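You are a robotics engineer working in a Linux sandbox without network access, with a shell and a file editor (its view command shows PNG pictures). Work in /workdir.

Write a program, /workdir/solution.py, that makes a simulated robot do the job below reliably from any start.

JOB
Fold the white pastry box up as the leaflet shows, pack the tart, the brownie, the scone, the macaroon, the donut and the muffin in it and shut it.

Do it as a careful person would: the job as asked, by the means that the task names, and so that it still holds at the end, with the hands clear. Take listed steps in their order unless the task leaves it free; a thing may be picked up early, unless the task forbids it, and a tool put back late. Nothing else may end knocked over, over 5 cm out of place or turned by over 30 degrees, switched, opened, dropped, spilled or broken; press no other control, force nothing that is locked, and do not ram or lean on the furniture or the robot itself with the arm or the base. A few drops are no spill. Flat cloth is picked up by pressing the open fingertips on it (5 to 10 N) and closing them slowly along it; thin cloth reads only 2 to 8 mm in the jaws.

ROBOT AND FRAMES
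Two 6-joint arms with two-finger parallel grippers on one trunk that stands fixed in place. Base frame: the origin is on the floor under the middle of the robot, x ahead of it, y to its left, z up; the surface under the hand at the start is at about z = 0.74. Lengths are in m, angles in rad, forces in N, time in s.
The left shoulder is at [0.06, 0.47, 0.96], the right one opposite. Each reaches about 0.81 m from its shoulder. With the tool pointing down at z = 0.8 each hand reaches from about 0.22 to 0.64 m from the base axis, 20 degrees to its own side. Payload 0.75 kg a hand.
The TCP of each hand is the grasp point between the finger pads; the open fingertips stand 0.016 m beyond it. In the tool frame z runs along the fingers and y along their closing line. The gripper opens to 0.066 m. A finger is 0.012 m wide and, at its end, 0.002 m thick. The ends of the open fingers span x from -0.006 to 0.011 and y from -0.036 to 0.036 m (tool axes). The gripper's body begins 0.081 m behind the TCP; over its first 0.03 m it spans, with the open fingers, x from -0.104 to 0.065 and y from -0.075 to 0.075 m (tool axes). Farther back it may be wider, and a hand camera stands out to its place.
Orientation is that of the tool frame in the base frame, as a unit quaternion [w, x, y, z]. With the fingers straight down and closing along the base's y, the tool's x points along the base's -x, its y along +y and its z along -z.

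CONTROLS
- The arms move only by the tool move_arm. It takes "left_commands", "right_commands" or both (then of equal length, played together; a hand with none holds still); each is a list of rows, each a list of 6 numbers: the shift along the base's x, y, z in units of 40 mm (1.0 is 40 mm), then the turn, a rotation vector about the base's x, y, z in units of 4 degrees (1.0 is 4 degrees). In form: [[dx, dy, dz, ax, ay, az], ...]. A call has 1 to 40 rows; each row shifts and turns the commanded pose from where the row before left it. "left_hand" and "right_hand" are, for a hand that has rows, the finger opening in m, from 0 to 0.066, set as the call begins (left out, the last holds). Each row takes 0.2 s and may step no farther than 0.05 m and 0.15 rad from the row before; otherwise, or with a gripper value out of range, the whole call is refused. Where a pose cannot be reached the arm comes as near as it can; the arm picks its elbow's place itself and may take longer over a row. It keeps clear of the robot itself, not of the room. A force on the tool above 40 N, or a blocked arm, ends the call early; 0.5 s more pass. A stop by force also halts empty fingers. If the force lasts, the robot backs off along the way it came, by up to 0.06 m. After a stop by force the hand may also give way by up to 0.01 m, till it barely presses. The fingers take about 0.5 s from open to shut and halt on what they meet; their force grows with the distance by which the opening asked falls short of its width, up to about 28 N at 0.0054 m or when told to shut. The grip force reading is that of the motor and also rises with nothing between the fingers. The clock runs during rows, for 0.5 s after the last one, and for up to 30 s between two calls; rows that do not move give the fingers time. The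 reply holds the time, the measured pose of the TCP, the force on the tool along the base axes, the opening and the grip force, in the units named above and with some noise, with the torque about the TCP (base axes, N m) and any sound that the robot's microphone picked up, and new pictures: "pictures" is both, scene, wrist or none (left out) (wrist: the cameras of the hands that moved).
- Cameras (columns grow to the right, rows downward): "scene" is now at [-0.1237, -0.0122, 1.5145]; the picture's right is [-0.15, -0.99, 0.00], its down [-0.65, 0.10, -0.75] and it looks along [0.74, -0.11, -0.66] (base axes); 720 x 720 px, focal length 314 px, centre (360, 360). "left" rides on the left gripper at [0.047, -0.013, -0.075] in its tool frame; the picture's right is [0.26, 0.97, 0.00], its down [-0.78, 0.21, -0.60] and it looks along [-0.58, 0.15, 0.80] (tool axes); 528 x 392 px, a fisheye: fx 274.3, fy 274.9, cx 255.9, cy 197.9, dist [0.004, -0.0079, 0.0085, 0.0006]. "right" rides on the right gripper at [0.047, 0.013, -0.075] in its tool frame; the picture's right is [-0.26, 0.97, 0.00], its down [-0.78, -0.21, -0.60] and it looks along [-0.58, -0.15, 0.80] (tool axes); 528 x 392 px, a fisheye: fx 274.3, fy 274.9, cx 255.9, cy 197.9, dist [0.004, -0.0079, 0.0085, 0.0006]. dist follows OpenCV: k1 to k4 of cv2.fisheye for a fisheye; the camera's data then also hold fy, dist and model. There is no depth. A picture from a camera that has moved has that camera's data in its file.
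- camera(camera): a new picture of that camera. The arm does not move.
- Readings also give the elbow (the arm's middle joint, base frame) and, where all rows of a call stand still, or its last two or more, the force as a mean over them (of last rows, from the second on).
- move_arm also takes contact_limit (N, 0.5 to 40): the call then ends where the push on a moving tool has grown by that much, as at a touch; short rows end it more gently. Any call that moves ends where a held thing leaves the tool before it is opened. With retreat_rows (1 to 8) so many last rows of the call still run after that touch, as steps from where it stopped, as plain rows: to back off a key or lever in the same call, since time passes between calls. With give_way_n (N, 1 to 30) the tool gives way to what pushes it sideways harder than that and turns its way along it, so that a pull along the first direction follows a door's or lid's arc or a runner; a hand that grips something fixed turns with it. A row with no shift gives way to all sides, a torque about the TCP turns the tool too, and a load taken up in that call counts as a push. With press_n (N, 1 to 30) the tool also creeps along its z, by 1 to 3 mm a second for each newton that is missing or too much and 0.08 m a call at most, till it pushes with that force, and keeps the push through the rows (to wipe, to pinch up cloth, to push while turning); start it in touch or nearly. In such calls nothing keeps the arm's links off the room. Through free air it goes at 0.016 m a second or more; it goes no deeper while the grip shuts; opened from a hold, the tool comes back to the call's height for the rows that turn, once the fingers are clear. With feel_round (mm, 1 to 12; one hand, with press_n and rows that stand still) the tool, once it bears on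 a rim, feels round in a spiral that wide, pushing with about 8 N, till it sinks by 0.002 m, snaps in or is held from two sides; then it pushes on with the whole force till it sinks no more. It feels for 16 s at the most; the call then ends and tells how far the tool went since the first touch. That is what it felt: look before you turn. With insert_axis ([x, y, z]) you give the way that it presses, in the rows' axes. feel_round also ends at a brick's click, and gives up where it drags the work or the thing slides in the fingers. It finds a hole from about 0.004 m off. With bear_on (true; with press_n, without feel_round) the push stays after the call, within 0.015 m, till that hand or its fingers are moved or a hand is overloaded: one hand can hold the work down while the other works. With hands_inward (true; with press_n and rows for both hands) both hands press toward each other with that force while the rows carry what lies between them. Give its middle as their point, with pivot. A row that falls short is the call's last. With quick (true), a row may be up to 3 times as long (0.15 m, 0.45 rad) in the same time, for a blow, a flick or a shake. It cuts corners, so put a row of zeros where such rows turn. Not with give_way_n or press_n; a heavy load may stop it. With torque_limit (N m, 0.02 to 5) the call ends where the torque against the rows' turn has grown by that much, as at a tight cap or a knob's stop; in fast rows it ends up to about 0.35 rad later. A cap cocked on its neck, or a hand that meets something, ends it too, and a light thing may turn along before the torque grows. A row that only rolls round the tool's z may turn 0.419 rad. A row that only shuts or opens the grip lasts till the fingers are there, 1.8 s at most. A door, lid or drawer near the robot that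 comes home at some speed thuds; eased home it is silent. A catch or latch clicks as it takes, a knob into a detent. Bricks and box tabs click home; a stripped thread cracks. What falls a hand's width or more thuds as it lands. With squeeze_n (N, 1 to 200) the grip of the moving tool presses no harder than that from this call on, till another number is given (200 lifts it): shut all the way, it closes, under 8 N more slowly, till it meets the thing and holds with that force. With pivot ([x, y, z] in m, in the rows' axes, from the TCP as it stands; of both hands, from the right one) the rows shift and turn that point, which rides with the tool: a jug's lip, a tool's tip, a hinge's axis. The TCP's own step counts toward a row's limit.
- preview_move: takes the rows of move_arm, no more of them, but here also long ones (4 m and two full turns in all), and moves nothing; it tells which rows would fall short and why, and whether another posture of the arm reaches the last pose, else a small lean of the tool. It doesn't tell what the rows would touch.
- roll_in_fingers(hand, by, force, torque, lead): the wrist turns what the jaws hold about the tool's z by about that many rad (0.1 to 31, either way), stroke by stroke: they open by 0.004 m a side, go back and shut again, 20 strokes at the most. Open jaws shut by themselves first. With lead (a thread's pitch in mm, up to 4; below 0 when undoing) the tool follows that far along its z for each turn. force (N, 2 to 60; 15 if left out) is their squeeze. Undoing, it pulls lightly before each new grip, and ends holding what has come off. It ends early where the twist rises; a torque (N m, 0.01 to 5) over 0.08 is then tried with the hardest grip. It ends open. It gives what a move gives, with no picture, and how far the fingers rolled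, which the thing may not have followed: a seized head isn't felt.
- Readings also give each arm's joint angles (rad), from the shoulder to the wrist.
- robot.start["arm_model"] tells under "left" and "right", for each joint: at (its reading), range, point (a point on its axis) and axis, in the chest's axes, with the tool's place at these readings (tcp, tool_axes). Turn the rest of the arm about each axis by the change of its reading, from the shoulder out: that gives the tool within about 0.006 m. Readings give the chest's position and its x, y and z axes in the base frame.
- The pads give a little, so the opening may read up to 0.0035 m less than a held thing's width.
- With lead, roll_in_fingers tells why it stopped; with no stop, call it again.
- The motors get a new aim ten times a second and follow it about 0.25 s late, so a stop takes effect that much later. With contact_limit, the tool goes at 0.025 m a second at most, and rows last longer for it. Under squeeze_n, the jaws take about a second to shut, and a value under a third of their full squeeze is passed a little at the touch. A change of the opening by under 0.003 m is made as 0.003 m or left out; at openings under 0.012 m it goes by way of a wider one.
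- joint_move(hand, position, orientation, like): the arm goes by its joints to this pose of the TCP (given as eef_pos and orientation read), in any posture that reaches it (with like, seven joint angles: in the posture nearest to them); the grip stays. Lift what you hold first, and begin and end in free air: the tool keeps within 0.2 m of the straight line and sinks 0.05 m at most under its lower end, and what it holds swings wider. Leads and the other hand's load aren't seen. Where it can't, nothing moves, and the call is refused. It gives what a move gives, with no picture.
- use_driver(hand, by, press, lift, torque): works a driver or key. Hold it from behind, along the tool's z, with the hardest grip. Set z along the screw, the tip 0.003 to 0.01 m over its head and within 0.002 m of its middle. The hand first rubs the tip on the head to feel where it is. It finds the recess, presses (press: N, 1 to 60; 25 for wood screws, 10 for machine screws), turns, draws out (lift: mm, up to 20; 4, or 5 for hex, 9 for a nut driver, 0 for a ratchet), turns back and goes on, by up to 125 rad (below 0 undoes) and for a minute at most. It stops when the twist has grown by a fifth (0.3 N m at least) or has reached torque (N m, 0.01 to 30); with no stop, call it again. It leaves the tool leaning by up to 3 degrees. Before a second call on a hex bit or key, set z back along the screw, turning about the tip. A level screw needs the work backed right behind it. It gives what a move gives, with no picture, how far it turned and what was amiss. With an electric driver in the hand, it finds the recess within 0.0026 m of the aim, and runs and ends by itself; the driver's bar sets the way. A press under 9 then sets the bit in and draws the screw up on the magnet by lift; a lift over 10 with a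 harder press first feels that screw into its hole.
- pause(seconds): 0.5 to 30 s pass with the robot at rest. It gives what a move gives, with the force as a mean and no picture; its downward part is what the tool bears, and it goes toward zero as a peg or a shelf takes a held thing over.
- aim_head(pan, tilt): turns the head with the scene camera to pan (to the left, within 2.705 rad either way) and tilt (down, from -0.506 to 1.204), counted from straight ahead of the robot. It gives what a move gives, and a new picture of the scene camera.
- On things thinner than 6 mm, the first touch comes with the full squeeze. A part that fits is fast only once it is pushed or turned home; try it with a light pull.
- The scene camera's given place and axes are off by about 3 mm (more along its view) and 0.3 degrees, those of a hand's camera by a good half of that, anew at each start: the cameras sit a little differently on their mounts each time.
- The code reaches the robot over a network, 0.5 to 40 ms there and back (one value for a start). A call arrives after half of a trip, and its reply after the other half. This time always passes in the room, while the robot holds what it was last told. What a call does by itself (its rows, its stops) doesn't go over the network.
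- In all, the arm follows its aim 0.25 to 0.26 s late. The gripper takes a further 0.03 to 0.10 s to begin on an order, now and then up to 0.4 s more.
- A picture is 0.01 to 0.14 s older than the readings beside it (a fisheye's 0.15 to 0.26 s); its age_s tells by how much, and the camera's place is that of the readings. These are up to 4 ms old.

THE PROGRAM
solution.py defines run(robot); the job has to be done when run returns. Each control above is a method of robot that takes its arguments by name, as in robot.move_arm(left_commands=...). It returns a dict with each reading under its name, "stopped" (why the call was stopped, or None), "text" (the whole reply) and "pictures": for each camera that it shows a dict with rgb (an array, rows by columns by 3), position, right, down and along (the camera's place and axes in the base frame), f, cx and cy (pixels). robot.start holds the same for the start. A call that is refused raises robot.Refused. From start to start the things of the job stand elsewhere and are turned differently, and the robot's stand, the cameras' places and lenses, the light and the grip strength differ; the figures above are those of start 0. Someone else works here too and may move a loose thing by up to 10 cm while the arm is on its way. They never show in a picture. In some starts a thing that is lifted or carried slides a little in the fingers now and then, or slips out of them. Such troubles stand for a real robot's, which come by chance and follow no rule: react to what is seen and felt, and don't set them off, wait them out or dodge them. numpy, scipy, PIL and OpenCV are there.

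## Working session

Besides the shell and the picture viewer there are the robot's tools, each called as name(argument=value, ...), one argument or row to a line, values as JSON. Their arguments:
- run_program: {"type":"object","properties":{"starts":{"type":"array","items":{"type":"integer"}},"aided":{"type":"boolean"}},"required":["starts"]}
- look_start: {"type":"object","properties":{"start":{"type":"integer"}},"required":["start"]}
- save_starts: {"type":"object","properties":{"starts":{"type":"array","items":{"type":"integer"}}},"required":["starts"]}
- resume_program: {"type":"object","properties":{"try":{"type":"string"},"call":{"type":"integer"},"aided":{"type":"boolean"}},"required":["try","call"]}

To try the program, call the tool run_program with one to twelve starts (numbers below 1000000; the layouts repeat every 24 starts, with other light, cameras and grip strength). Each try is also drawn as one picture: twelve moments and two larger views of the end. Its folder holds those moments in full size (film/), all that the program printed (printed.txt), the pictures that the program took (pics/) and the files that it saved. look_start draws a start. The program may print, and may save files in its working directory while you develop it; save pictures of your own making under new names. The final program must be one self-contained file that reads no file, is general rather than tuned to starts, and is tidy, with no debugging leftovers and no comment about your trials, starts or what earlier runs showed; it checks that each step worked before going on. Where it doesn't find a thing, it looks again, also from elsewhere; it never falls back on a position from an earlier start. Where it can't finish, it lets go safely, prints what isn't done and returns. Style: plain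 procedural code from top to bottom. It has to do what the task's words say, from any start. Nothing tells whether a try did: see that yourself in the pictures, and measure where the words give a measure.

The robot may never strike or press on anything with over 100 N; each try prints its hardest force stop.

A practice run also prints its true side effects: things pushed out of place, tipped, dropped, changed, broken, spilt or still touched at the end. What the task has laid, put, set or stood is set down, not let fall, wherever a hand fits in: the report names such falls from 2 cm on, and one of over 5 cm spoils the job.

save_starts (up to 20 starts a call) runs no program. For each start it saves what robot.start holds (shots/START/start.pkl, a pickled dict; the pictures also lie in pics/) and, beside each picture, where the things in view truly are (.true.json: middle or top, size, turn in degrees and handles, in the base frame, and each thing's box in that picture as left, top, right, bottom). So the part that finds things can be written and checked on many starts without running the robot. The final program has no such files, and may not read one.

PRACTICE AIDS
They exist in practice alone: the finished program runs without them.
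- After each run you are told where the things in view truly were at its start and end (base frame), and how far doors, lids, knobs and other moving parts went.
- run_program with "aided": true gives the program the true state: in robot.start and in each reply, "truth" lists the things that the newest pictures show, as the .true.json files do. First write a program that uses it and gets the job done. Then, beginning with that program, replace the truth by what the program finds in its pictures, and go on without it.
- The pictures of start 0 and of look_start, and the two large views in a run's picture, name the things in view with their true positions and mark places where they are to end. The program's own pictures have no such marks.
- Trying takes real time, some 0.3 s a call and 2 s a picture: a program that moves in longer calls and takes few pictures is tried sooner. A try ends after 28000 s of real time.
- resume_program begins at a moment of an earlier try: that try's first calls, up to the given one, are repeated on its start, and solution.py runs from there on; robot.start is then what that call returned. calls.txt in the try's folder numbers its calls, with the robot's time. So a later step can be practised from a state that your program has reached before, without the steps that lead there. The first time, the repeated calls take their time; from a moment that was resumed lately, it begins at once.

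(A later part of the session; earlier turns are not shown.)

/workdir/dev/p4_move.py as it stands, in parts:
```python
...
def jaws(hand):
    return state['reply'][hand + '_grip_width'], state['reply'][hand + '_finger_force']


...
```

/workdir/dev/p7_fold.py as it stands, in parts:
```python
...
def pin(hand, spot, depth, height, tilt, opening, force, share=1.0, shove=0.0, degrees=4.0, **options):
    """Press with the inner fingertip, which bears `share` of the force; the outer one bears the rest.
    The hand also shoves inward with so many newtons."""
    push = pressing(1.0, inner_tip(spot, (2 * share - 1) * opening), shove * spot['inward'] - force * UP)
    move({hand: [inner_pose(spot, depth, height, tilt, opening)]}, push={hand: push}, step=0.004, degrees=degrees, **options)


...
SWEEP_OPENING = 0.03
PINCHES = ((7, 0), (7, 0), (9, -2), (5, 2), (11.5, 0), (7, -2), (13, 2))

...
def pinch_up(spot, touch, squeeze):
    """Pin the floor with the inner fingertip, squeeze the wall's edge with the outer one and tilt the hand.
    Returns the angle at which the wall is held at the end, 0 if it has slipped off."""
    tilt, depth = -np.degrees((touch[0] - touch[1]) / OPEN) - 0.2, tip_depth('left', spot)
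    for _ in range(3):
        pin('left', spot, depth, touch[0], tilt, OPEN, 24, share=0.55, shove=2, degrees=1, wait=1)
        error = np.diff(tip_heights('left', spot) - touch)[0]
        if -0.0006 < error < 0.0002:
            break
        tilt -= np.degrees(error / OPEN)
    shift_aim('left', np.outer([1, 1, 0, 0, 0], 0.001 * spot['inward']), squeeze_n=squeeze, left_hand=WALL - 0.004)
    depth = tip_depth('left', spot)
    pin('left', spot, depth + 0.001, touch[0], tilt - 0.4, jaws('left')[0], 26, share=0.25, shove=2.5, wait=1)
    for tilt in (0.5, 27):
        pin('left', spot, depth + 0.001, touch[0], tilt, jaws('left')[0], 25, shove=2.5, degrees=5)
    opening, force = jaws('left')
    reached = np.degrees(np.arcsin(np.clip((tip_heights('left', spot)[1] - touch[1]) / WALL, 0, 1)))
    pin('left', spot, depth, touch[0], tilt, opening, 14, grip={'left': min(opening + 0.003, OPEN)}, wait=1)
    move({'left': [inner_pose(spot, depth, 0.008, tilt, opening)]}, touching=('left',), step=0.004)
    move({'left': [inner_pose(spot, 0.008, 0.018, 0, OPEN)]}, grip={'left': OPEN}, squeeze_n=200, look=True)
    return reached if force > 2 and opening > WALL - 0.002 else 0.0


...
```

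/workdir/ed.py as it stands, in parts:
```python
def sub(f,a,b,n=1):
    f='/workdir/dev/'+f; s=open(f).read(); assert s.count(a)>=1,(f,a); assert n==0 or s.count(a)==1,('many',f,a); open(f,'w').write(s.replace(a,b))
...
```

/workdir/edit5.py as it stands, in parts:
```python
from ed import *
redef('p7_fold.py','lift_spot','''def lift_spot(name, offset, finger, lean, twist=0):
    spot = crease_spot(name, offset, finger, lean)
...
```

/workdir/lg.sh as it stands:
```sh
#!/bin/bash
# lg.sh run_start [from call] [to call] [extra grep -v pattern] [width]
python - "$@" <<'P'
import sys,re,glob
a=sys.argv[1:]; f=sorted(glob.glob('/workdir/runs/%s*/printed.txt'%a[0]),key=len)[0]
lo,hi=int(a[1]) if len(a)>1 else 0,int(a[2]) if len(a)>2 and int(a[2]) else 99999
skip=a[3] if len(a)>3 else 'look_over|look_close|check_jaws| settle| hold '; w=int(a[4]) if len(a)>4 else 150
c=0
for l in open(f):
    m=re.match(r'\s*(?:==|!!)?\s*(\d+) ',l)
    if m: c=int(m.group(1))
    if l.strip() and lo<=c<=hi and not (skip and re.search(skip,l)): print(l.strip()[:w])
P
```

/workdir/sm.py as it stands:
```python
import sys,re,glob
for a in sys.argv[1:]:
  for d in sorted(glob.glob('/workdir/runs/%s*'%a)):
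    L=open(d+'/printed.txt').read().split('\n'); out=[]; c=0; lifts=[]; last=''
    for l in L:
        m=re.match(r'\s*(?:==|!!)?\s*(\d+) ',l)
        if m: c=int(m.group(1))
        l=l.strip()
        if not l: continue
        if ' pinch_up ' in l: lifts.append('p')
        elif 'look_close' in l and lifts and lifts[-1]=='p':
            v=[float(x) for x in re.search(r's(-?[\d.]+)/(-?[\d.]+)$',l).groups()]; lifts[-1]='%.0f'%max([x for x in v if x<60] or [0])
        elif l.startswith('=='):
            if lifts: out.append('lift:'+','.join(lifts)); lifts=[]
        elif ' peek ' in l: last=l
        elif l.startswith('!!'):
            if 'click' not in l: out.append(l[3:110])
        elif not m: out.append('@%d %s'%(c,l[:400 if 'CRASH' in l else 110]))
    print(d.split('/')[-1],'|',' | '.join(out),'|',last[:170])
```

```bash
cd /workdir && python - <<'E'
from ed import *
sub('p7_fold.py',"PINCHES = ((7, 0), (7, 0), (9, -2), (5, 2), (11.5, 0), (7, -2), (13, 2))","PINCHES = ((4.5, 0), (4.5, 0), (4.5, -2), (7, 2), (3.5, 0), (10, -2), (4.5, 2))")
sub('p7_fold.py',"""    pin('left', spot, depth + 0.001, touch[0], tilt - 0.4, jaws('left')[0], 26, share=0.25, shove=2.5, wait=1)
    for tilt in (0.5, 27):
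        pin('left', spot, depth + 0.001, touch[0], tilt, jaws('left')[0], 25, shove=2.5, degrees=5)
""","""    pin('left', spot, depth + 0.001, touch[0], tilt, jaws('left')[0], 26, share=0.8, shove=2, wait=1)
    for tilt, pace in ((0.5, 0.5), (9, 0.7), (27, 2.0)):
        pin('left', spot, depth + 0.001, touch[0], tilt, jaws('left')[0], 25, shove=2, degrees=pace)
""")
sub('p7_fold.py',"if force > 2 and opening","if force > 1.5 and opening")
sub('p7_fold.py',"and tilt the hand.\n","and slowly tilt the hand.\n")
E
./mke.sh e0.py; cat dev/e0.py; cat dev/p9_pack.py
```

```text
# ---------------------------------------------------------------- finding the pastries

PASTRY_COUNT = 6
SLOTS = [(x, y) for y in (0.068, 0.006, -0.056) for x in (-0.042, 0.042)]


def view_pose(hand, place, swing, lean, height):
    """The hand's camera looks at a place on the table from this height."""
    heading = outward_heading(hand, place) + np.radians(swing)
    way = about_z(heading)[:, 0]
    camera = np.r_[place[:2], TABLE] + height * (UP - way * np.tan(np.radians(26 + lean)))
    return tip_pose(camera, tool_axes(heading, way, lean), state['mount'][hand][0])


def view_need(hand, place, swing, lean, height):
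    return need(hand, product((swing, 0.6 * swing, 0.2 * swing), range(lean, lean + 41, 10)),
                lambda *option: [view_pose(hand, place, *option, height)],
                lambda turned, leaning: abs(turned - swing) / 40 + (leaning - lean) / 40, OPEN, standing_card())


def view_from(hands, place, swing, lean, height):
    """A picture of a place by the hand that gets there best, or None."""
    needs = [view_need(hand, place, swing, lean, height) for hand in hands]
    wanted = min(needs, key=lambda entry: weigh(entry, state['x'][BOX])[1])
    hand, option = wanted['hand'], choose(wanted)
    if option is None:
        return None
    rest(other(hand))
    travel(hand, view_pose(hand, place, *option, height), 0.09, grip={hand: OPEN}, look=True)
    return hand_view(hand)


def is_near(place, places, distance):
    return any(np.linalg.norm(np.subtract(place[:2], there[:2])) < distance for there in places)


def see_pastries(view, middles, least=0.52):
    """The pastries that a hand's picture shows round these places, the clearest first."""
    place_camera(view, state['x'])
    matches, found = [], []
    for middle in middles:
        places, score, turned = match_pastries(view, middle, (0.032, 0.032), 0.001, 0.02)
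        best = np.unravel_index(score.argmax(), score.shape)
        matches.append({'at': places[best].copy(), 'turn': turned[best], 'score': score[best]})
    for match in sorted(matches, key=lambda entry: -entry['score']):
        if match['score'] > least and not is_near(match['at'], places_of(found), 0.038):
            found.append(match)
    return found


def is_in_box(place):
    return np.abs(in_box(place)[:2]).max() < SIDE_X


def inspect(place, offsets):
    """Have a hand look round a place; pastries that were not known yet join the loose ones."""
    view = view_from(HANDS, place, 0, 0, 0.17 + max(offsets) / 2)
    for pastry in [] if view is None else see_pastries(view, [place + [x, y, 0] for x, y in product(offsets, offsets)], 0.55):
        known = places_of(state['loose']) + [box_point(*slot) for slot in state['packed']]
        if not is_near(pastry['at'], known, 0.04) and within_table(pastry['at']) > 0 and gap_to_leaflet(pastry['at']) > 0.02:
            state['loose'].append(pastry)


def missing_pastries():
    return PASTRY_COUNT - len(state['packed']) - len(state['loose'])


def find_pastries():
    """Look from above for the pastries that are not packed; a hand looks closer at doubtful places."""
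    for hand in HANDS:
        rest(hand)
    known, state['loose'] = places_of(state['loose']), []
    spotted = spot_pastries(look_over(), missing_pastries() + 3)
    spotted = [entry for entry in spotted if not is_near(entry['at'], [box_point(*slot) for slot in state['packed']], 0.06)]
    sure = [entry for entry in spotted if entry['score'] > 0.45 and is_near(entry['at'], known, 0.015)]
    sure += [entry for entry in spotted if entry['score'] > 0.66 and not is_near(entry['at'], known + state['empty'], 0.015)]
    state['loose'] = sure[:missing_pastries()]
    for place in known + places_of(spotted):
        if missing_pastries() > 0 and not is_near(place, places_of(state['loose']), 0.04) and not is_near(place, state['empty'], 0.02):
            inspect(place, (0.0,))
            if not is_near(place, places_of(state['loose']), 0.04):
                state['empty'].append(place)


def search_table():
    """Go over the table with the hands' cameras till a pastry turns up."""
    for x, y in product((0.3, 0.46, 0.62), (-0.05, -0.21, -0.37, 0.11, 0.27)):
        place = np.array([x, y, TABLE])
        if not state['loose'] and within_table(place) > -0.05 and not is_in_box(place):
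            inspect(place, (-0.055, 0.0, 0.055))


def count_packed():
    """Look into the box. A pastry that lies where the wings or the flap come down counts as loose."""
    view = view_from(HANDS, box_point(0, 0), 0, -15, 0.22)
    if view is not None:
        found = see_pastries(view, [box_point(x, y) for x, y in product((-0.055, 0.0, 0.055), repeat=2)], 0.6)
        state['loose'], state['packed'] = [pastry for pastry in state['loose'] if not is_in_box(pastry['at'])], []
        for pastry in found:
            note_place(pastry)


def note_place(pastry):
    x, y, _ = in_box(pastry['at'])
    if abs(x) < 0.062 and -0.067 < y < 0.085:
        state['packed'].append((x, y))
    else:
        state['loose'].append(pastry)


# ---------------------------------------------------------------- carrying the pastries
# A grip is a place, a heading and a lean of the hand. The lean is kept while carrying, so the pastry stays level.

GRIP = np.array([0.003, 0.0, 0.0])
GRIP_HEIGHT, CARD_TOP, SOFT_SQUEEZE = 0.02, 0.0027, 3
LEANS = (0, 10, 20, 25, 30, 35, 40, 45, 50)


def pastry_pose(place, heading, lean, height=GRIP_HEIGHT):
    return tip_pose([place[0], place[1], TABLE + height], tool_axes(heading, about_z(heading)[:, 0], lean), GRIP)


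def hover_pose(*grip):
    tcp, tool = pastry_pose(*grip)
    return tcp - 0.075 * tool[:, 2], tool


def grip_need(hand, grips, dislike, opening=OPEN):
    return need(hand, grips, lambda *grip: [pastry_pose(*grip), pastry_pose(*grip, 0.09)], dislike, opening,
                joined(standing_card(), packed_pastries()))


def swing_of(hand, place, heading):
    return wrap(heading - outward_heading(hand, place))


def pick_need(hand, pastry, lean):
    headings = outward_heading(hand, pastry['at']) + np.radians(np.arange(-90, 91, 5))
    if np.isfinite(pastry['turn']):
        headings = pastry['turn'] + np.arange(4) * np.pi / 2
    return grip_need(hand, [(pastry['at'], heading, lean) for heading in headings],
                     lambda place, heading, _: 0.3 * swing_of(hand, place, heading) ** 2 + (lean / 70) ** 2)


def slot_need(hand, slot, leans):
    headings = [side + swing for side in (90, -90) for swing in (0, 12, -12, 24, -24)]
    return grip_need(hand, [(box_point(*slot), box_heading(heading), lean) for heading in headings for lean in leans],
                     lambda _, heading, lean: 3 * np.cos(heading - box_heading(0)) ** 2 + ((lean - leans[0]) / 50) ** 2, 0.058)


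def spot_need(hand, spots, lean):
    """Ways to set a pastry down on the table; the spots map to how little each is liked."""
    return grip_need(hand, [(spot, outward_heading(hand, spot) + swing, lean) for spot in spots for swing in (0, 0.6, -0.6)],
                     lambda spot, heading, _: spots[spot] + 0.3 * swing_of(hand, spot, heading) ** 2)


def plan_carry(pastry, target_need):
    """The cost, the hand and the two grips of the best way to take a pastry to where `target_need(hand, lean)` wants it."""
    plans, loose = [(np.inf, None, None, None)], state['loose']
    state['loose'] = [entry for entry in loose if entry is not pastry]
    for hand, lean in product(HANDS, LEANS):
        cost, start = best_option(pick_need(hand, pastry, lean), [state['x'][BOX]])
        if cost < TOO_HARD:
            more, end = best_option(target_need(hand, lean), [state['x'][BOX]])
            plans.append((cost + more if more < TOO_HARD else np.inf, hand, start, end))
    state['loose'] = loose
    return min(plans, key=lambda plan: plan[0])


def carry_poses(hand, start, end, height):
    """A straight way for a pastry that is held `height` over its foot: low, but over the others and over the walls."""
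    card, poses, lifts = standing_card(), [], []
    first, last = np.array(start[0][:2]), np.array(end[0][:2])
    for share in np.linspace(0, 1, int(np.linalg.norm(last - first) / 0.02) + 2):
        place = first + share * (last - first)
        swing = (1 - share) * swing_of(hand, *start[:2]) + share * swing_of(hand, *end[:2])
        poses.append(pastry_pose(place, outward_heading(hand, place) + swing, start[2], height))
        below = card[0][np.linalg.norm(card[0][:, :2] - place, axis=1) < 0.038, 2] - TABLE
        options = max(0.042, below.max(initial=0) + 0.014) + np.arange(0, 0.1, 0.012)
        gaps = gap_between(arm_balls(hand, *stacked([(poses[-1][0] + lift * UP, poses[-1][1]) for lift in options]), OPEN), card)
        lifts.append(options[np.minimum(gaps, 0.006).argmax()])
    return [(tcp + max(lifts[max(k - 1, 0):k + 2]) * UP, tool) for k, (tcp, tool) in enumerate(poses)]


def base_height(place):
    return CARD_TOP if lies_on_card(np.r_[place[:2], TABLE + PASTRY_MIDDLE]) else 0.0


def set_down(hand, grip, height):
    """Lower the held pastry onto its place, let go and look at it."""
    tcp, tool = pastry_pose(*grip, height + base_height(grip[0]) + 0.0005)
    move({hand: [(tcp + 0.012 * UP, tool)]}, step=0.012)
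    move({hand: [(tcp, tool)]}, step=0.004, wait=1, touching=(hand,))
    check_jaws(hand, 'the pastry', 0.03, 0.062)
    state['arm'][hand]['holds'] = None
    set_jaws(hand, np.clip(jaws(hand)[0] + 0.01, 0.057, OPEN))
    move({hand: [(tcp + 0.035 * UP, tool)]}, step=0.008)
    move({hand: [hover_pose(*grip)]}, grip={hand: OPEN}, wait=1, look=True)
    return see_pastries(hand_view(hand), [grip[0]])


def carry_pastry(pastry, target_need):
    """Look at a pastry, take it gently and set it down where it is wanted. Returns it as it is seen there."""
    for number in range(3):
        cost, hand, start, end = plan_carry(pastry, target_need)
        if not np.isfinite(cost):
            raise Mishap('no hand can carry the pastry')
        if number and distance_to(hand, hover_pose(*start)) < 0.03:
            break
        rest(other(hand))
        travel(hand, hover_pose(*start), grip={hand: OPEN}, squeeze_n=200, wait=1, look=True)
        seen = see_pastries(hand_view(hand), [pastry['at']])
        if not seen:
            state['loose'] = [entry for entry in state['loose'] if entry is not pastry]
            state['empty'].append(pastry['at'])
            raise Mishap('the pastry is not where it was')
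        still = number and is_near(pastry['at'], [seen[0]['at']], 0.012)
        pastry.update(seen[0])
        if still:
            start = (pastry['at'], *start[1:])
            break
    else:
        raise Mishap('the pastry does not keep still in the pictures')
    tcp, tool = pastry_pose(*start, GRIP_HEIGHT + base_height(start[0]))
    move({hand: [(tcp - 0.045 * tool[:, 2], tool)]}, step=0.012)
    move({hand: [(tcp, tool)]}, step=0.007, wait=1)
    set_jaws(hand, 0.0, SOFT_SQUEEZE, 8)
    check_jaws(hand, 'the pastry', 0.03, 0.062)
    height = tip_now(hand, GRIP)[2] - TABLE - base_height(start[0])
    state['loose'] = [entry for entry in state['loose'] if entry is not pastry]
    state['arm'][hand]['holds'] = 'pastry'
    try:
        move({hand: carry_poses(hand, start, end, height)}, step=0.02, degrees=6)
        check_jaws(hand, 'the pastry', 0.03, 0.062)
        seen = set_down(hand, end, height)
    except Mishap:
        if state['arm'][hand]['holds'] and jaws(hand)[0] > 0.03 and jaws(hand)[1] > 1:
            here = (tip_now(hand, GRIP), end[1], end[2])
            move({hand: carry_poses(hand, here, start, height)}, step=0.012)
            set_down(hand, start, height)
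        raise
    if not seen:
        raise Mishap('the pastry is not where it was set down')
    return seen[0]


def free_spots():
    """Places on the table that are clear of the box and of the leaflet."""
    spots = np.array([(x, y, TABLE) for x in np.arange(0.26, 0.65, 0.022) for y in np.arange(-0.42, 0.22, 0.022)])
    spots = spots[(within_table(spots) > 0.04) & (gap_to_leaflet(spots) > 0.06)]
    return spots[~swept_places(np.tile(state['x'][BOX], (1, 3, 1)), spots, 0.012)[0]]


def set_aside(pastries, spots, hindering, home):
    """Take one of these pastries to a spot near `home` where it does not hinder, or at least a good way toward
    `home`, from where the other hand can go on. Returns whether that was possible."""
    away = np.linalg.norm(spots[:, :2] - home, axis=1)
    for hinders, pastry in product((False, True), sorted(pastries, key=lambda entry: np.linalg.norm(entry['at'][:2] - home))):
        others = np.array([entry['at'] for entry in state['loose'] if entry is not pastry] + [(9.0, 9.0, 0.0)])
        room = np.linalg.norm(spots[:, None, :2] - others[:, :2], axis=-1).min(1)
        useful = away < np.linalg.norm(pastry['at'][:2] - home) - 0.08 if hinders else ~hindering
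        dislike = 3 * away + np.clip((0.085 - room) / 0.03, 0, None)
        liked = {tuple(spots[k, :2]): dislike[k] for k in np.flatnonzero(useful & (room > 0.064))}
        if liked and np.isfinite(plan_carry(pastry, lambda hand, lean: spot_need(hand, liked, lean))[0]):
            placed = carry_pastry(pastry, lambda hand, lean: spot_need(hand, liked, lean))
            state['loose'].append(placed)
            return True
    return False


def free_slot():
    """The first slot that is still free, or else the roomiest place in the box."""
    places = np.array(SLOTS + list(product(np.linspace(-0.05, 0.05, 11), np.linspace(-0.058, 0.072, 14))))
    taken = np.array(state['packed'] + [in_box(entry['at'])[:2] for entry in state['loose']] + [(9.0, 9.0)])
    return tuple(places[np.minimum(np.linalg.norm(places[:, None] - taken, axis=-1).min(1), 0.054).argmax()])


def pack_one():
    """Pack the next pastry. One that no hand can take straight to the box is first brought nearer."""
    if not state['loose']:
        count_packed()
        find_pastries()
        search_table()
    if len(state['packed']) >= PASTRY_COUNT:
        return
    if not state['loose']:
        raise Mishap('a pastry cannot be found')
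    slot, order = free_slot(), sorted(state['loose'], key=lambda entry: np.linalg.norm(in_box(entry['at'])))
    for pastry in order:
        if np.isfinite(plan_carry(pastry, lambda hand, lean: slot_need(hand, slot, [lean]))[0]):
            try:
                return note_place(carry_pastry(pastry, lambda hand, lean: slot_need(hand, slot, [lean])))
            except Mishap:
                let_go()
                count_packed()
                find_pastries()
                raise
    spots = free_spots()
    if not set_aside(order, spots, np.ones(len(spots), bool), (0.34, -0.04)):
        raise Mishap('no hand can take a pastry to the box')


def check_table():
    """If anything like a pastry still lies outside the box, count again."""
    for hand in HANDS:
        rest(hand)
    best = [entry for entry in spot_pastries(look_over(), PASTRY_COUNT + 1) if not is_in_box(entry['at'])][:1]
    if best and best[0]['score'] > 0.56:
        view = view_from(HANDS, best[0]['at'], 0, 0, 0.17)
        if view is not None and see_pastries(view, places_of(best), 0.6):
            count_packed()
            state['packed'] = state['packed'][:PASTRY_COUNT - 1]
            find_pastries()


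def pack_needs():
    return [slot_need('right', slot, (0, 10, 20, 30)) for slot in SLOTS[:2] + SLOTS[-2:]] + shut_needs()


# ---------------------------------------------------------------- the job

CHECK_VIEWS = {'left': ((0.08, -10, -10, 0.26), (-0.05, -45, 15, 0.2), (0.0, 35, -10, 0.2), (0.12, 20, 5, 0.2)),
               'right': ((-0.08, 20, 15, 0.24), (-0.1, -20, 25, 0.19), (-0.12, 45, 25, 0.18))}


def survey():
    """Find the blank and the table's edges; then each hand looks at the blank to learn where it truly is."""
    for hand in HANDS:
        fix_aim(hand)
    move({hand: [rest_pose(hand)] for hand in HANDS}, step=0.04)
    for pan, tilt in ((0.1, 0.55), (0.3, 0.7), (-0.1, 0.7)):
        view = make_view(take_reply(dict(state['reply'], **state['robot'].aim_head(pan=pan, tilt=tilt))), 'scene')
        reset(BOX, find_blank(view)[0], [0.02, 0.02, 0.05])
        count, share = fit_view(view, (4, 3, 2, 2))
        if count > 80 and share > 0.55:
            break
    else:
        raise Mishap('the blank is not in sight')
    accept(view)
    find_room(view)
    for hand in HANDS:
        learnt = 0
        for y, swing, lean, height in CHECK_VIEWS[hand]:
            view = view_from([hand], box_point(0, y), swing, lean, height)
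            if view is not None:
                look_over(0.0005)
                if fit_view(view, (12, 8, 5, 3, 2), None if learnt else rough_aim(view))[1] > 0.45:
                    accept(view)
                    learnt += 1
        if learnt < 2:
            raise Mishap(f'the {hand} hand cannot make out the blank')


def let_go():
    """Both hands leave what they hold or bear on, and rise clear of it."""
    for hand in HANDS:
        arm = state['arm'][hand]
        for _ in range(3):
            try:
                holds, arm['holds'] = arm['holds'], None
                if holds == 'box':
                    tip_box(0)
                if arm['opening'] < 0.02:
                    set_jaws(hand, min(jaws(hand)[0] + 0.024, OPEN))
                if is_pressing(hand):
                    lift_off(hand)
                points = card_points()
                if gap_between(standing_arm(hand), (points, np.zeros(len(points)))) < 0.025:
                    draw_back(hand, 0.05, touching=(hand,))
                if not np.allclose(raised(arm['goal'], 0.06)[0], arm['goal'][0]):
                    move({hand: [raised(arm['goal'], 0.07)]})
                break
            except (Mishap, state['robot'].Refused) as mishap:
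                print(f'while letting go: {mishap}')


def attempt(what, step, *arguments):
    state['empty'], state['wariness'] = [], 0.0
    for number in range(4):
        try:
            if number:
                let_go()
                look_over()
            return step(*arguments)
        except (Mishap, state['robot'].Refused, ValueError, IndexError) as mishap:
            print(f'{what}: {mishap}')
    raise GiveUp(what)


def do_job():
    attempt('finding the box', survey)
    first = attempt('choosing a side wall', easier_side)
    second = SIDES[1 - SIDES.index(first)]
    attempt('making room for a side wall', lambda: make_room(side_needs(first)))
    attempt('folding up a side wall', fold_side, first)
    attempt('making room for the other side wall', lambda: make_room(side_needs(second, ear_needs())))
    attempt('folding up the other side wall', fold_side, second)
    for name in EARS:
        attempt('folding in the ears', fold_ear, name)
    for name in EARS[::-3]:
        attempt('pressing in the back ears', squeeze_ear, name)
    attempt('making room for the front wall', lambda: make_room(front_needs()))
    attempt('raising the front wall', raise_front)
    attempt('rolling the front wall', roll_front)
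    attempt('making room for the lid', lambda: make_room(lid_needs(), True))
    for name in WINGS + ('flap',):
        attempt('folding up the wings and the flap', fold_rim, name)
    for name in WINGS:
        attempt('pressing in the wings', flatten_wing, name)
    attempt('raising the back wall', raise_back)
    attempt('making room for packing', lambda: make_room(pack_needs(), True))
    for _ in range(3 * PASTRY_COUNT):
        if len(state['packed']) < PASTRY_COUNT:
            attempt('packing the pastries', pack_one)
            if len(state['packed']) >= PASTRY_COUNT:
                attempt('checking the table', check_table)
    if len(state['packed']) < PASTRY_COUNT:
        raise GiveUp('packing the pastries')
    attempt('shutting the lid', shut_lid)


def run(robot):
    start_estimate()
    start_arms(robot)
    state.update({'mount': {hand: find_mount(make_view(robot.start, hand)) for hand in HANDS},
                  'springy': {}, 'edges': [], 'leaflet': None, 'loose': [], 'packed': []})
    try:
        do_job()
        print('The box is folded, packed and shut.')
    except GiveUp as step:
        print(f'Not done: {step}, and all that follows it.')
    let_go()
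    for hand in HANDS:
        try:
            rest(hand)
        except (Mishap, robot.Refused) as mishap:
            print(f'The {hand} hand stays where it is: {mishap}')
```

run_program(
  starts=[26,32,39,47],
  aided=true,
)

```text
start 26: the program ran to its end; ended at 1080 s after 630 calls; force stops 0; side effects: none; picture: runs/111_start26/film.png
truly, at the start (base frame, m): white pastry box middle [0.336, 0.24, 0.741], turned 37.0 degrees; tart middle [0.441, -0.132, 0.751], turned -94.0 degrees; white pastry box inside top [0.335, 0.241, 0.742], turned 37.0 degrees; brownie middle [0.544, -0.086, 0.751], turned -77.0 degrees; scone middle [0.387, -0.049, 0.753], turned 138.0 degrees; macaroon middle [0.527, -0.202, 0.754], turned 169.0 degrees; donut middle [0.477, 0.006, 0.75], turned 126.0 degrees; muffin middle [0.611, 0.139, 0.755], turned -132.0 degrees; white pastry box front wall middle [0.415, 0.136, 0.741], turned to -0.0 degrees (shut 90.0, open 0.0); white pastry box right side middle [0.437, 0.317, 0.741], turned to 0.0 degrees (shut 90.0, open 0.0); white pastry box left side middle [0.235, 0.163, 0.741], turned to 0.0 degrees (shut 90.0, open 0.0); white pastry box wall top middle [0.433, 0.113, 0.741], turned to -0.0 degrees (shut 90.0, open 0.0); white pastry box back wall middle [0.257, 0.344, 0.741], turned to -0.0 degrees (shut 90.0, open 0.0); white pastry box inner wall middle [0.45, 0.091, 0.741], turned to -0.0 degrees (shut 90.0, open 0.0); white pastry box right front ear middle [0.517, 0.212, 0.741], turned to -0.0 degrees (shut 90.0, open 0.0); white pastry box left front ear middle [0.315, 0.058, 0.741], turned to -0.0 degrees (shut 90.0, open 0.0)
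truly, at the end (base frame, m): white pastry box middle [0.333, 0.1, 0.741], turned 17.0 degrees; tart middle [0.434, -0.158, 0.751], turned -96.0 degrees; white pastry box inside top [0.333, 0.102, 0.742], turned 17.0 degrees; brownie middle [0.544, -0.086, 0.751], turned -77.0 degrees; scone middle [0.56, -0.27, 0.753], turned 108.0 degrees; macaroon middle [0.527, -0.202, 0.754], turned 169.0 degrees; donut middle [0.614, -0.199, 0.75], turned 101.0 degrees; muffin middle [0.607, -0.117, 0.755], turned 132.0 degrees; white pastry box lid flap middle [0.224, 0.465, 0.741], turned to 0.2 degrees (shut 90.0, open 0.0); white pastry box lid middle [0.259, 0.347, 0.741], turned to 0.0 degrees (shut 90.0, open 0.0); white pastry box right lid wing middle [0.372, 0.385, 0.741], turned to 0.2 degrees (shut 90.0, open 0.0); leaflet middle [0.519, 0.43, 0.873], turned -55.0 degrees; white pastry box back wall middle [0.296, 0.226, 0.741], turned to -0.0 degrees (shut 90.0, open 0.0); white pastry box right back ear middle [0.375, 0.216, 0.767], turned to 97.7 degrees (shut 90.0, open 0.0); white pastry box left back ear middle [0.235, 0.174, 0.767], turned to 98.2 degrees (shut 90.0, open 0.0); white pastry box right side middle [0.43, 0.129, 0.767], turned to 90.2 degrees (shut 90.0, open 0.0)
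truly, parts that move: white pastry box front wall turns from 90 (shut) to 0 (open) degrees: -0 at the start, -12.7 to 90.5 on the way, 89.5 at the end; white pastry box right side turns from 90 (shut) to 0 (open) degrees: 0 at the start, 0 to 167.5 on the way, 90.2 at the end; white pastry box left side turns from 90 (shut) to 0 (open) degrees: 0 at the start, 0 to 166.2 on the way, 90.2 at the end; white pastry box wall top turns from 90 (shut) to 0 (open) degrees: -0 at the start, -4.1 to 99.6 on the way, 87.6 at the end; white pastry box back wall turns from 90 (shut) to 0 (open) degrees: -0 at the start, -3.3 to 8.5 on the way, -0 at the end; white pastry box inner wall turns from 90 (shut) to 0 (open) degrees: -0 at the start, -3.4 to 107.9 on the way, 91.6 at the end; white pastry box right front ear turns from 90 (shut) to 0 (open) degrees: -0 at the start, -81.4 to 151.5 on the way, 89.6 at the end; white pastry box left front ear turns from 90 (shut) to 0 (open) degrees: -0 at the start, -77 to 152.1 on the way, 89.6 at the end

start 32: the program ran to its end; ended at 1797 s after 887 calls; force stops 1, the hardest at 50 N; side effects: welcome scone on the floor; welcome muffin on the floor; welcome scone was dropped, not set down; welcome muffin was dropped, not set down; picture: runs/111_start32/film.png
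truly, at the start (base frame, m): white pastry box middle [0.292, 0.146, 0.741], turned 32.0 degrees; tart middle [0.456, -0.108, 0.751], turned 23.0 degrees; white pastry box inside top [0.292, 0.147, 0.742], turned 32.0 degrees; brownie middle [0.565, -0.022, 0.751], turned 77.0 degrees; scone middle [0.344, -0.062, 0.755], turned 59.0 degrees; macaroon middle [0.602, -0.099, 0.754], turned -116.0 degrees; donut middle [0.552, -0.203, 0.75], turned 63.0 degrees; muffin middle [0.611, 0.093, 0.755], turned 144.0 degrees; white pastry box right front ear middle [0.469, 0.1, 0.741], turned to -0.0 degrees (shut 90.0, open 0.0); white pastry box right side middle [0.401, 0.212, 0.741], turned to -0.0 degrees (shut 90.0, open 0.0); white pastry box front wall middle [0.361, 0.034, 0.741], turned to -0.0 degrees (shut 90.0, open 0.0); white pastry box wall top middle [0.376, 0.01, 0.741], turned to -0.0 degrees (shut 90.0, open 0.0); white pastry box inner wall middle [0.39, -0.014, 0.741], turned to -0.0 degrees (shut 90.0, open 0.0); white pastry box left front ear middle [0.253, -0.033, 0.741], turned to -0.0 degrees (shut 90.0, open 0.0); white pastry box right back ear middle [0.332, 0.323, 0.741], turned to 0.0 degrees (shut 90.0, open 0.0); white pastry box left side middle [0.184, 0.079, 0.741], turned to 0.0 degrees (shut 90.0, open 0.0)
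truly, at the end (base frame, m): white pastry box middle [0.318, -0.031, 0.741], turned -14.0 degrees; tart middle [0.29, 0.041, 0.753], turned 98.0 degrees; white pastry box inside top [0.318, -0.03, 0.742], turned -14.0 degrees; brownie middle [0.567, -0.03, 0.751], turned 86.0 degrees; scone middle [0.37, -0.27, 0.013], turned 33.0 degrees; macaroon middle [0.274, -0.004, 0.756], turned -66.0 degrees; donut middle [0.372, 0.025, 0.752], turned 111.0 degrees; muffin middle [0.286, -0.181, 0.02], turned 127.0 degrees; white pastry box lid flap middle [0.392, 0.261, 0.915], turned to 67.6 degrees (shut 90.0, open 0.0); white pastry box left lid wing middle [0.28, 0.204, 0.849], turned to 99.3 degrees (shut 90.0, open 0.0); white pastry box lid middle [0.374, 0.191, 0.83], turned to 9.5 degrees (shut 90.0, open 0.0); leaflet middle [0.543, 0.486, 0.873], turned -47.0 degrees; white pastry box wall top middle [0.292, -0.13, 0.793], turned to 85.4 degrees (shut 90.0, open 0.0); white pastry box right lid wing middle [0.464, 0.158, 0.849], turned to 96.1 degrees (shut 90.0, open 0.0); white pastry box front wall middle [0.292, -0.132, 0.767], turned to 89.5 degrees (shut 90.0, open 0.0); white pastry box inner wall middle [0.293, -0.127, 0.768], turned to 93.8 degrees (shut 90.0, open 0.0)
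truly, parts that move: white pastry box right front ear turns from 90 (shut) to 0 (open) degrees: -0 at the start, -73.4 to 152.1 on the way, 89.6 at the end; white pastry box right side turns from 90 (shut) to 0 (open) degrees: -0 at the start, -0 to 166 on the way, 89.9 at the end; white pastry box front wall turns from 90 (shut) to 0 (open) degrees: -0 at the start, -11.1 to 90.5 on the way, 89.5 at the end; white pastry box wall top turns from 90 (shut) to 0 (open) degrees: -0 at the start, -3.6 to 99.6 on the way, 85.4 at the end; white pastry box inner wall turns from 90 (shut) to 0 (open) degrees: -0 at the start, -2.9 to 107.2 on the way, 93.8 at the end; white pastry box left front ear turns from 90 (shut) to 0 (open) degrees: -0 at the start, -77.8 to 152.7 on the way, 89.6 at the end; white pastry box right back ear turns from 90 (shut) to 0 (open) degrees: 0 at the start, -74.5 to 172 on the way, 98.1 at the end; white pastry box left side turns from 90 (shut) to 0 (open) degrees: 0 at the start, 0 to 166.5 on the way, 89.9 at the end

start 39: the program ran to its end; ended at 1386 s after 663 calls; force stops 0; side effects: none; picture: runs/111_start39/film.png
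truly, at the start (base frame, m): white pastry box middle [0.287, 0.179, 0.741], turned 38.0 degrees; tart middle [0.351, -0.129, 0.751], turned 85.0 degrees; white pastry box inside top [0.287, 0.18, 0.742], turned 38.0 degrees; brownie middle [0.585, -0.055, 0.751], turned 158.0 degrees; scone middle [0.5, -0.107, 0.753], turned -108.0 degrees; macaroon middle [0.578, 0.156, 0.754], turned 32.0 degrees; donut middle [0.546, 0.032, 0.75], turned -107.0 degrees; muffin middle [0.627, -0.18, 0.755], turned -139.0 degrees; white pastry box front wall middle [0.368, 0.076, 0.741], turned to -0.0 degrees (shut 90.0, open 0.0); white pastry box wall top middle [0.385, 0.054, 0.741], turned to -0.0 degrees (shut 90.0, open 0.0); white pastry box right side middle [0.387, 0.258, 0.741], turned to 0.0 degrees (shut 90.0, open 0.0); white pastry box left side middle [0.187, 0.101, 0.741], turned to 0.0 degrees (shut 90.0, open 0.0); white pastry box inner wall middle [0.403, 0.032, 0.741], turned to -0.0 degrees (shut 90.0, open 0.0); white pastry box right front ear middle [0.468, 0.154, 0.741], turned to -0.0 degrees (shut 90.0, open 0.0); white pastry box left front ear middle [0.268, -0.002, 0.741], turned to -0.0 degrees (shut 90.0, open 0.0); white pastry box back wall middle [0.207, 0.282, 0.741], turned to -0.0 degrees (shut 90.0, open 0.0)
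truly, at the end (base frame, m): white pastry box inside top [0.343, 0.038, 0.742], turned -12.0 degrees; leaflet middle [0.536, 0.504, 0.873], turned -55.0 degrees; white pastry box back wall middle [0.365, 0.14, 0.767], turned to 88.4 degrees (shut 90.0, open 0.0); white pastry box wall top middle [0.321, -0.063, 0.793], turned to 87.1 degrees (shut 90.0, open 0.0)
truly, parts that move: white pastry box front wall turns from 90 (shut) to 0 (open) degrees: -0 at the start, -10.4 to 90.6 on the way, 89.5 at the end; white pastry box wall top turns from 90 (shut) to 0 (open) degrees: -0 at the start, -2.9 to 99.9 on the way, 87.1 at the end; white pastry box right side turns from 90 (shut) to 0 (open) degrees: 0 at the start, 0 to 167.8 on the way, 90.2 at the end; white pastry box left side turns from 90 (shut) to 0 (open) degrees: 0 at the start, 0 to 167.2 on the way, 90.1 at the end; white pastry box inner wall turns from 90 (shut) to 0 (open) degrees: -0 at the start, -2.2 to 106 on the way, 92.1 at the end; white pastry box right front ear turns from 90 (shut) to 0 (open) degrees: -0 at the start, -81.9 to 153.1 on the way, 89.6 at the end; white pastry box left front ear turns from 90 (shut) to 0 (open) degrees: -0 at the start, -80.3 to 152.8 on the way, 89.7 at the end; white pastry box back wall turns from 90 (shut) to 0 (open) degrees: -0 at the start, -2 to 90.6 on the way, 88.4 at the end

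start 47: the program ran to its end; ended at 625 s after 317 calls; force stops 0; side effects: tart box leaflet on the floor; picture: runs/111_start47/film.png
truly, at the start (base frame, m): white pastry box middle [0.297, 0.2, 0.741], turned 73.0 degrees; tart middle [0.651, -0.207, 0.751], turned 154.0 degrees; white pastry box inside top [0.296, 0.201, 0.742], turned 73.0 degrees; brownie middle [0.547, -0.079, 0.751], turned 153.0 degrees; scone middle [0.601, 0.059, 0.753], turned 48.0 degrees; macaroon middle [0.468, -0.039, 0.754], turned 149.0 degrees; donut middle [0.679, 0.144, 0.75], turned 94.0 degrees; muffin middle [0.517, 0.035, 0.755], turned 171.0 degrees; white pastry box front wall middle [0.423, 0.163, 0.741], turned to -0.0 degrees (shut 90.0, open 0.0); white pastry box wall top middle [0.45, 0.155, 0.741], turned to -0.0 degrees (shut 90.0, open 0.0); white pastry box right side middle [0.334, 0.322, 0.741], turned to 0.0 degrees (shut 90.0, open 0.0); white pastry box right front ear middle [0.46, 0.285, 0.741], turned to -0.0 degrees (shut 90.0, open 0.0); white pastry box inner wall middle [0.477, 0.147, 0.741], turned to -0.0 degrees (shut 90.0, open 0.0); white pastry box left side middle [0.261, 0.079, 0.741], turned to 0.0 degrees (shut 90.0, open 0.0); white pastry box left front ear middle [0.387, 0.042, 0.741], turned to -0.0 degrees (shut 90.0, open 0.0); white pastry box back wall middle [0.172, 0.238, 0.741], turned to -0.0 degrees (shut 90.0, open 0.0)
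truly, at the end (base frame, m): white pastry box middle [0.551, 0.188, 0.741], turned 9.0 degrees; tart middle [0.651, -0.207, 0.751], turned 154.0 degrees; white pastry box inside top [0.551, 0.189, 0.742], turned 9.0 degrees; brownie middle [0.547, -0.079, 0.751], turned 153.0 degrees; scone middle [0.459, -0.177, 0.753], turned -15.0 degrees; macaroon middle [0.552, -0.196, 0.754], turned 132.0 degrees; donut middle [0.301, -0.028, 0.75], turned 17.0 degrees; muffin middle [0.369, -0.09, 0.755], turned 148.0 degrees; white pastry box left lid wing middle [0.392, 0.426, 0.741], turned to 0.3 degrees (shut 90.0, open 0.0); white pastry box left back ear middle [0.407, 0.295, 0.751], turned to 0.5 degrees (shut 90.0, open 0.0); white pastry box lid middle [0.509, 0.442, 0.741], turned to 0.0 degrees (shut 90.0, open 0.0); white pastry box lid flap middle [0.489, 0.563, 0.741], turned to 0.2 degrees (shut 90.0, open 0.0); white pastry box back wall middle [0.53, 0.316, 0.741], turned to -0.0 degrees (shut 90.0, open 0.0); white pastry box left side middle [0.428, 0.167, 0.751], turned to 22.3 degrees (shut 90.0, open 0.0)
truly, parts that move: white pastry box front wall turns from 90 (shut) to 0 (open) degrees: -0 at the start, -2.8 to 0.1 on the way, 0 at the end; white pastry box wall top turns from 90 (shut) to 0 (open) degrees: -0 at the start, -0 to 3 on the way, 0.2 at the end; white pastry box right side turns from 90 (shut) to 0 (open) degrees: 0 at the start, 0 to 166.3 on the way, 89.6 at the end; white pastry box right front ear turns from 90 (shut) to 0 (open) degrees: -0 at the start, -77.9 to -0 on the way, -37.8 at the end; white pastry box inner wall turns from 90 (shut) to 0 (open) degrees: -0 at the start, -0.2 to 0.8 on the way, -0.2 at the end; white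 pastry box left side turns from 90 (shut) to 0 (open) degrees: 0 at the start, 0 to 44.3 on the way, 22.3 at the end; white pastry box left front ear turns from 90 (shut) to 0 (open) degrees: -0 at the start, -6.2 to 0.1 on the way, -0.6 at the end; white pastry box back wall turns from 90 (shut) to 0 (open) degrees: -0 at the start, -3.5 to 0.4 on the way, -0 at the end
```

```bash
cd /workdir; python sm.py 111
```

```text
111_start26 | lift:0,0,0,0,2,9 | lift:0,-0,-0,1,14 | 410 ["left hand out of reach, approached as far as the arm can: row 4 (row 4: the arm would meet the robot' | 475 ["left hand out of reach, approached as far as the arm can: row 1 (row 1: the arm can't take that pose  | 593 ['stopped in row 5 (right hand): the held thing left the tool; the commanded pose is now the measured o | @624 making room for the lid: pastries stay in the way | @626 making room for the lid: pastries stay in the way | @628 making room for the lid: pastries stay in the way | @630 making room for the lid: pastries stay in the way | @630 Not done: making room for the lid, and all that follows it. | @630 END 630 1074.4 | 602 peek cpu 2 T=88 I=92 F=90 be-=98 be+=98 s-=90 fe-=90 box(335,103,17.0) err(2.0,3.5,0.4)
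111_start32 | 36 ['heard: thud'] | @38 making room for a side wall: the pastry is not where it was set down | 54 ['heard: thud'] | @56 making room for a side wall: the pastry is not where it was set down | @223 folding up a side wall: the side wall stays on the table | lift:0,0,0,0,0,2,6,12 | lift:-1,-1,13 | 641 ['stopped in row 6 (right hand): the held thing left the tool; the commanded pose is now the measured o | @689 folding up the wings and the flap: the rim of the lid is not in the jaws | @707 folding up the wings and the flap: the rim of the lid is not in the jaws | 774 ['stopped in row 2 (left hand): the force on the tool passed its limit at 50 N (the readings are from a | @774 pressing in the wings: stopped in row 2 (left hand): the force on the tool passed its limit at 50 N (the readi | 826 ['the left forearm leant on something, up to 5 N'] | 827 ['the left forearm leant on something, up to 5 N'] | @883 packing the pastries: no hand can take a pastry to the box | @884 packing the pastries: no hand can take a pastry to the box | @885 packing the pastries: no hand can take a pastry to the box | @886 packing the pastries: no hand can take a pastry to the box | @886 Not done: packing the pastries, and all that follows it. | @886 END 887 1796.9 | 883 peek cpu 1 T=85 I=94 s-=90 F=90 s+=90 be-=95 be+=98 B=29 fl=68 w-=99 box(311,-29,-14.0) err(-6.6,1.2,0.3)
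111_start39 | lift:0,12 | 140 ["right hand out of reach, approached as far as the arm can: row 14 (row 14: the arm can't take that po | @146 making room for the other side wall: a pose was out of reach | lift:-0,1,13 | @661 The box is folded, packed and shut. | @661 END 663 1386.3 | 661 peek cpu 3 B=88 T=87 F=90 fl=87 L=93 w-=99 s+=90 s-=90 box(338,38,-12.3)
111_start47 | lift:0,0,1,12 | 304 ['heard: thud'] | @306 folding up the other side wall: the side wall does not stand | @313 folding up the other side wall: there is no room for the box | @315 folding up the other side wall: there is no room for the box | @317 folding up the other side wall: there is no room for the box | @317 Not done: folding up the other side wall, and all that follows it. | @317 END 317 623.2 | 192 peek cpu 44 s+=90 fe+=-38 be+=-39 box(402,152,38.3) err(0.8,-2.5,-0.1)
```

```bash
cd /workdir && for s in 26 32 39 47; do echo "== $s"; ./lg.sh 111_start$s | grep -E "pinch_up|settle" | cut -c1-120; done; ./lg.sh 111_start32 0 62 'look_over| settle| hold '
```

```text
== 26
88 pinch_up sq4.5 touch 0.5/-1.2 felt 0 true 0.0 -9.0
104 pinch_up sq4.5 touch 0.4/-1.6 felt 0 true 0.1 0.0
120 pinch_up sq4.5 touch 0.4/-1.7 felt 0 true 0.2 0.0
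152 pinch_up sq7.0 touch 0.7/-1.3 felt 0 true 1.0 0.0
168 pinch_up sq3.5 touch 0.5/-1.7 felt 0 true 4.9 0.0
230 pinch_up sq10.0 touch 0.5/-1.4 felt 32 true 11.0 -9.0
309 pinch_up sq4.5 touch 1.0/-0.8 felt 0 true 89.8 0.1
329 pinch_up sq4.5 touch 1.0/-0.5 felt 0 true 89.8 0.0
348 pinch_up sq4.5 touch 1.3/-0.8 felt 0 true 89.8 0.1
367 pinch_up sq7.0 touch 1.2/-0.6 felt 0 true 89.8 2.3
386 pinch_up sq3.5 touch 1.1/-0.8 felt 34 true 89.8 14.1
== 32
89 pinch_up sq4.5 touch 0.8/-1.1 felt 0 true 0.1 0.0
104 pinch_up sq4.5 touch 0.9/-1.2 felt 0 true 0.1 0.0
120 pinch_up sq4.5 touch 0.7/-1.0 felt 0 true 0.1 0.0
135 pinch_up sq7.0 touch 0.7/-0.9 felt 0 true 0.0 0.0
175 pinch_up sq3.5 touch 1.0/-0.9 felt 0 true 0.4 -9.0
190 pinch_up sq10.0 touch 1.0/-1.2 felt 0 true 3.9 0.0
222 pinch_up sq4.5 touch 0.8/-1.5 felt 0 true 7.5 -9.0
242 pinch_up sq4.5 touch 0.7/-1.3 felt 34 true 14.0 -9.0
328 pinch_up sq4.5 touch 0.6/-1.5 felt 0 true 89.7 0.0
344 pinch_up sq4.5 touch 0.7/-1.7 felt 0 true 89.7 0.1
360 pinch_up sq4.5 touch 0.5/-1.4 felt 37 true 89.7 13.0
== 39
67 pinch_up sq4.5 touch 0.2/-1.3 felt 0 true 1.4 -9.0
83 pinch_up sq4.5 touch 0.2/-1.4 felt 36 true 12.9 -9.0
179 pinch_up sq4.5 touch 0.8/-1.2 felt 0 true 89.8 0.0
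201 pinch_up sq4.5 touch 0.7/-1.4 felt 0 true 89.8 2.4
219 pinch_up sq4.5 touch 0.6/-1.3 felt 36 true 89.8 13.9
== 47
70 pinch_up sq4.5 touch 0.7/-0.9 felt 0 true 0.0 0.0
86 pinch_up sq4.5 touch 0.2/-1.4 felt 0 true 0.3 0.0
104 pinch_up sq4.5 touch 0.5/-1.4 felt 0 true 0.6 0.0
121 pinch_up sq7.0 touch 0.2/-1.4 felt 34 true 12.0 0.0
208 pinch_up sq4.5 touch -0.2/-2.7 felt 0 true 89.6 0.0
224 pinch_up sq4.5 touch -0.1/-2.3 felt 0 true 89.6 0.0
240 pinch_up sq4.5 touch 0.3/-2.1 felt 0 true 89.6 0.0
257 pinch_up sq7.0 touch 0.1/-1.8 felt 0 true 89.6 0.6
273 pinch_up sq3.5 touch 0.5/-1.7 felt 0 true 89.6 0.9
289 pinch_up sq10.0 touch 0.6/-1.9 felt 36 true 89.6 12.7
== 0 t=0 finding the box ()
20 peek cpu 3  box(290,145,31.4) err(-2.1,-0.3,-0.3)
== 20 t=41 choosing a side wall ()
23 see_pastries muf(605,93)e(-6,0)0.74
25 see_pastries mac(593,-100)e(-9,-1)0.67
25 find_pastries tar(457,-107)e(1,1)0.90 bro(556,-20)e(-9,2)0.89 don(547,-200)e(-5,3)0.85 sco(340,-62)e(-4,0)0.80 muf(605,93)e(-6,0)0.74 mac(593,-100)
25 easier_side side+
26 peek cpu 2  box(290,145,31.4) err(-2.1,-0.4,-0.3)
== 26 t=57 making room for a side wall ()
28 find_pastries tar(457,-107)e(1,1)0.91 bro(556,-20)e(-9,2)0.89 don(547,-200)e(-5,3)0.85 sco(340,-62)e(-4,0)0.79 muf(613,94)e(2,1)0.59 mac(589,-98)e(
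29 see_pastries sco(343,-60)e(-1,2)0.88
32 check_jaws right 41.7/3
33 check_jaws right 41.7/3
35 check_jaws right 41.7/2
!! 36 ['heard: thud']
38 see_pastries none
making room for a side wall: the pastry is not where it was set down
42 see_pastries none
43 see_pastries none
44 see_pastries none
45 see_pastries none
45 find_pastries tar(457,-107)e(1,1)0.90 bro(556,-20)e(-9,2)0.88 don(547,-200)e(-5,3)0.85 muf(604,94)e(-7,1)0.57 mac(595,-95)e(-7,4)0.56
47 see_pastries muf(607,92)e(-4,-1)0.75
50 check_jaws left 41.1/2
51 check_jaws left 41.1/3
53 check_jaws left 41.1/2
!! 54 ['heard: thud']
56 see_pastries none
making room for a side wall: the pastry is not where it was set down
60 see_pastries none
60 find_pastries tar(457,-107)e(1,1)0.90 bro(556,-20)e(-9,2)0.88 don(547,-200)e(-5,3)0.85 mac(595,-95)e(-7,4)0.56
```

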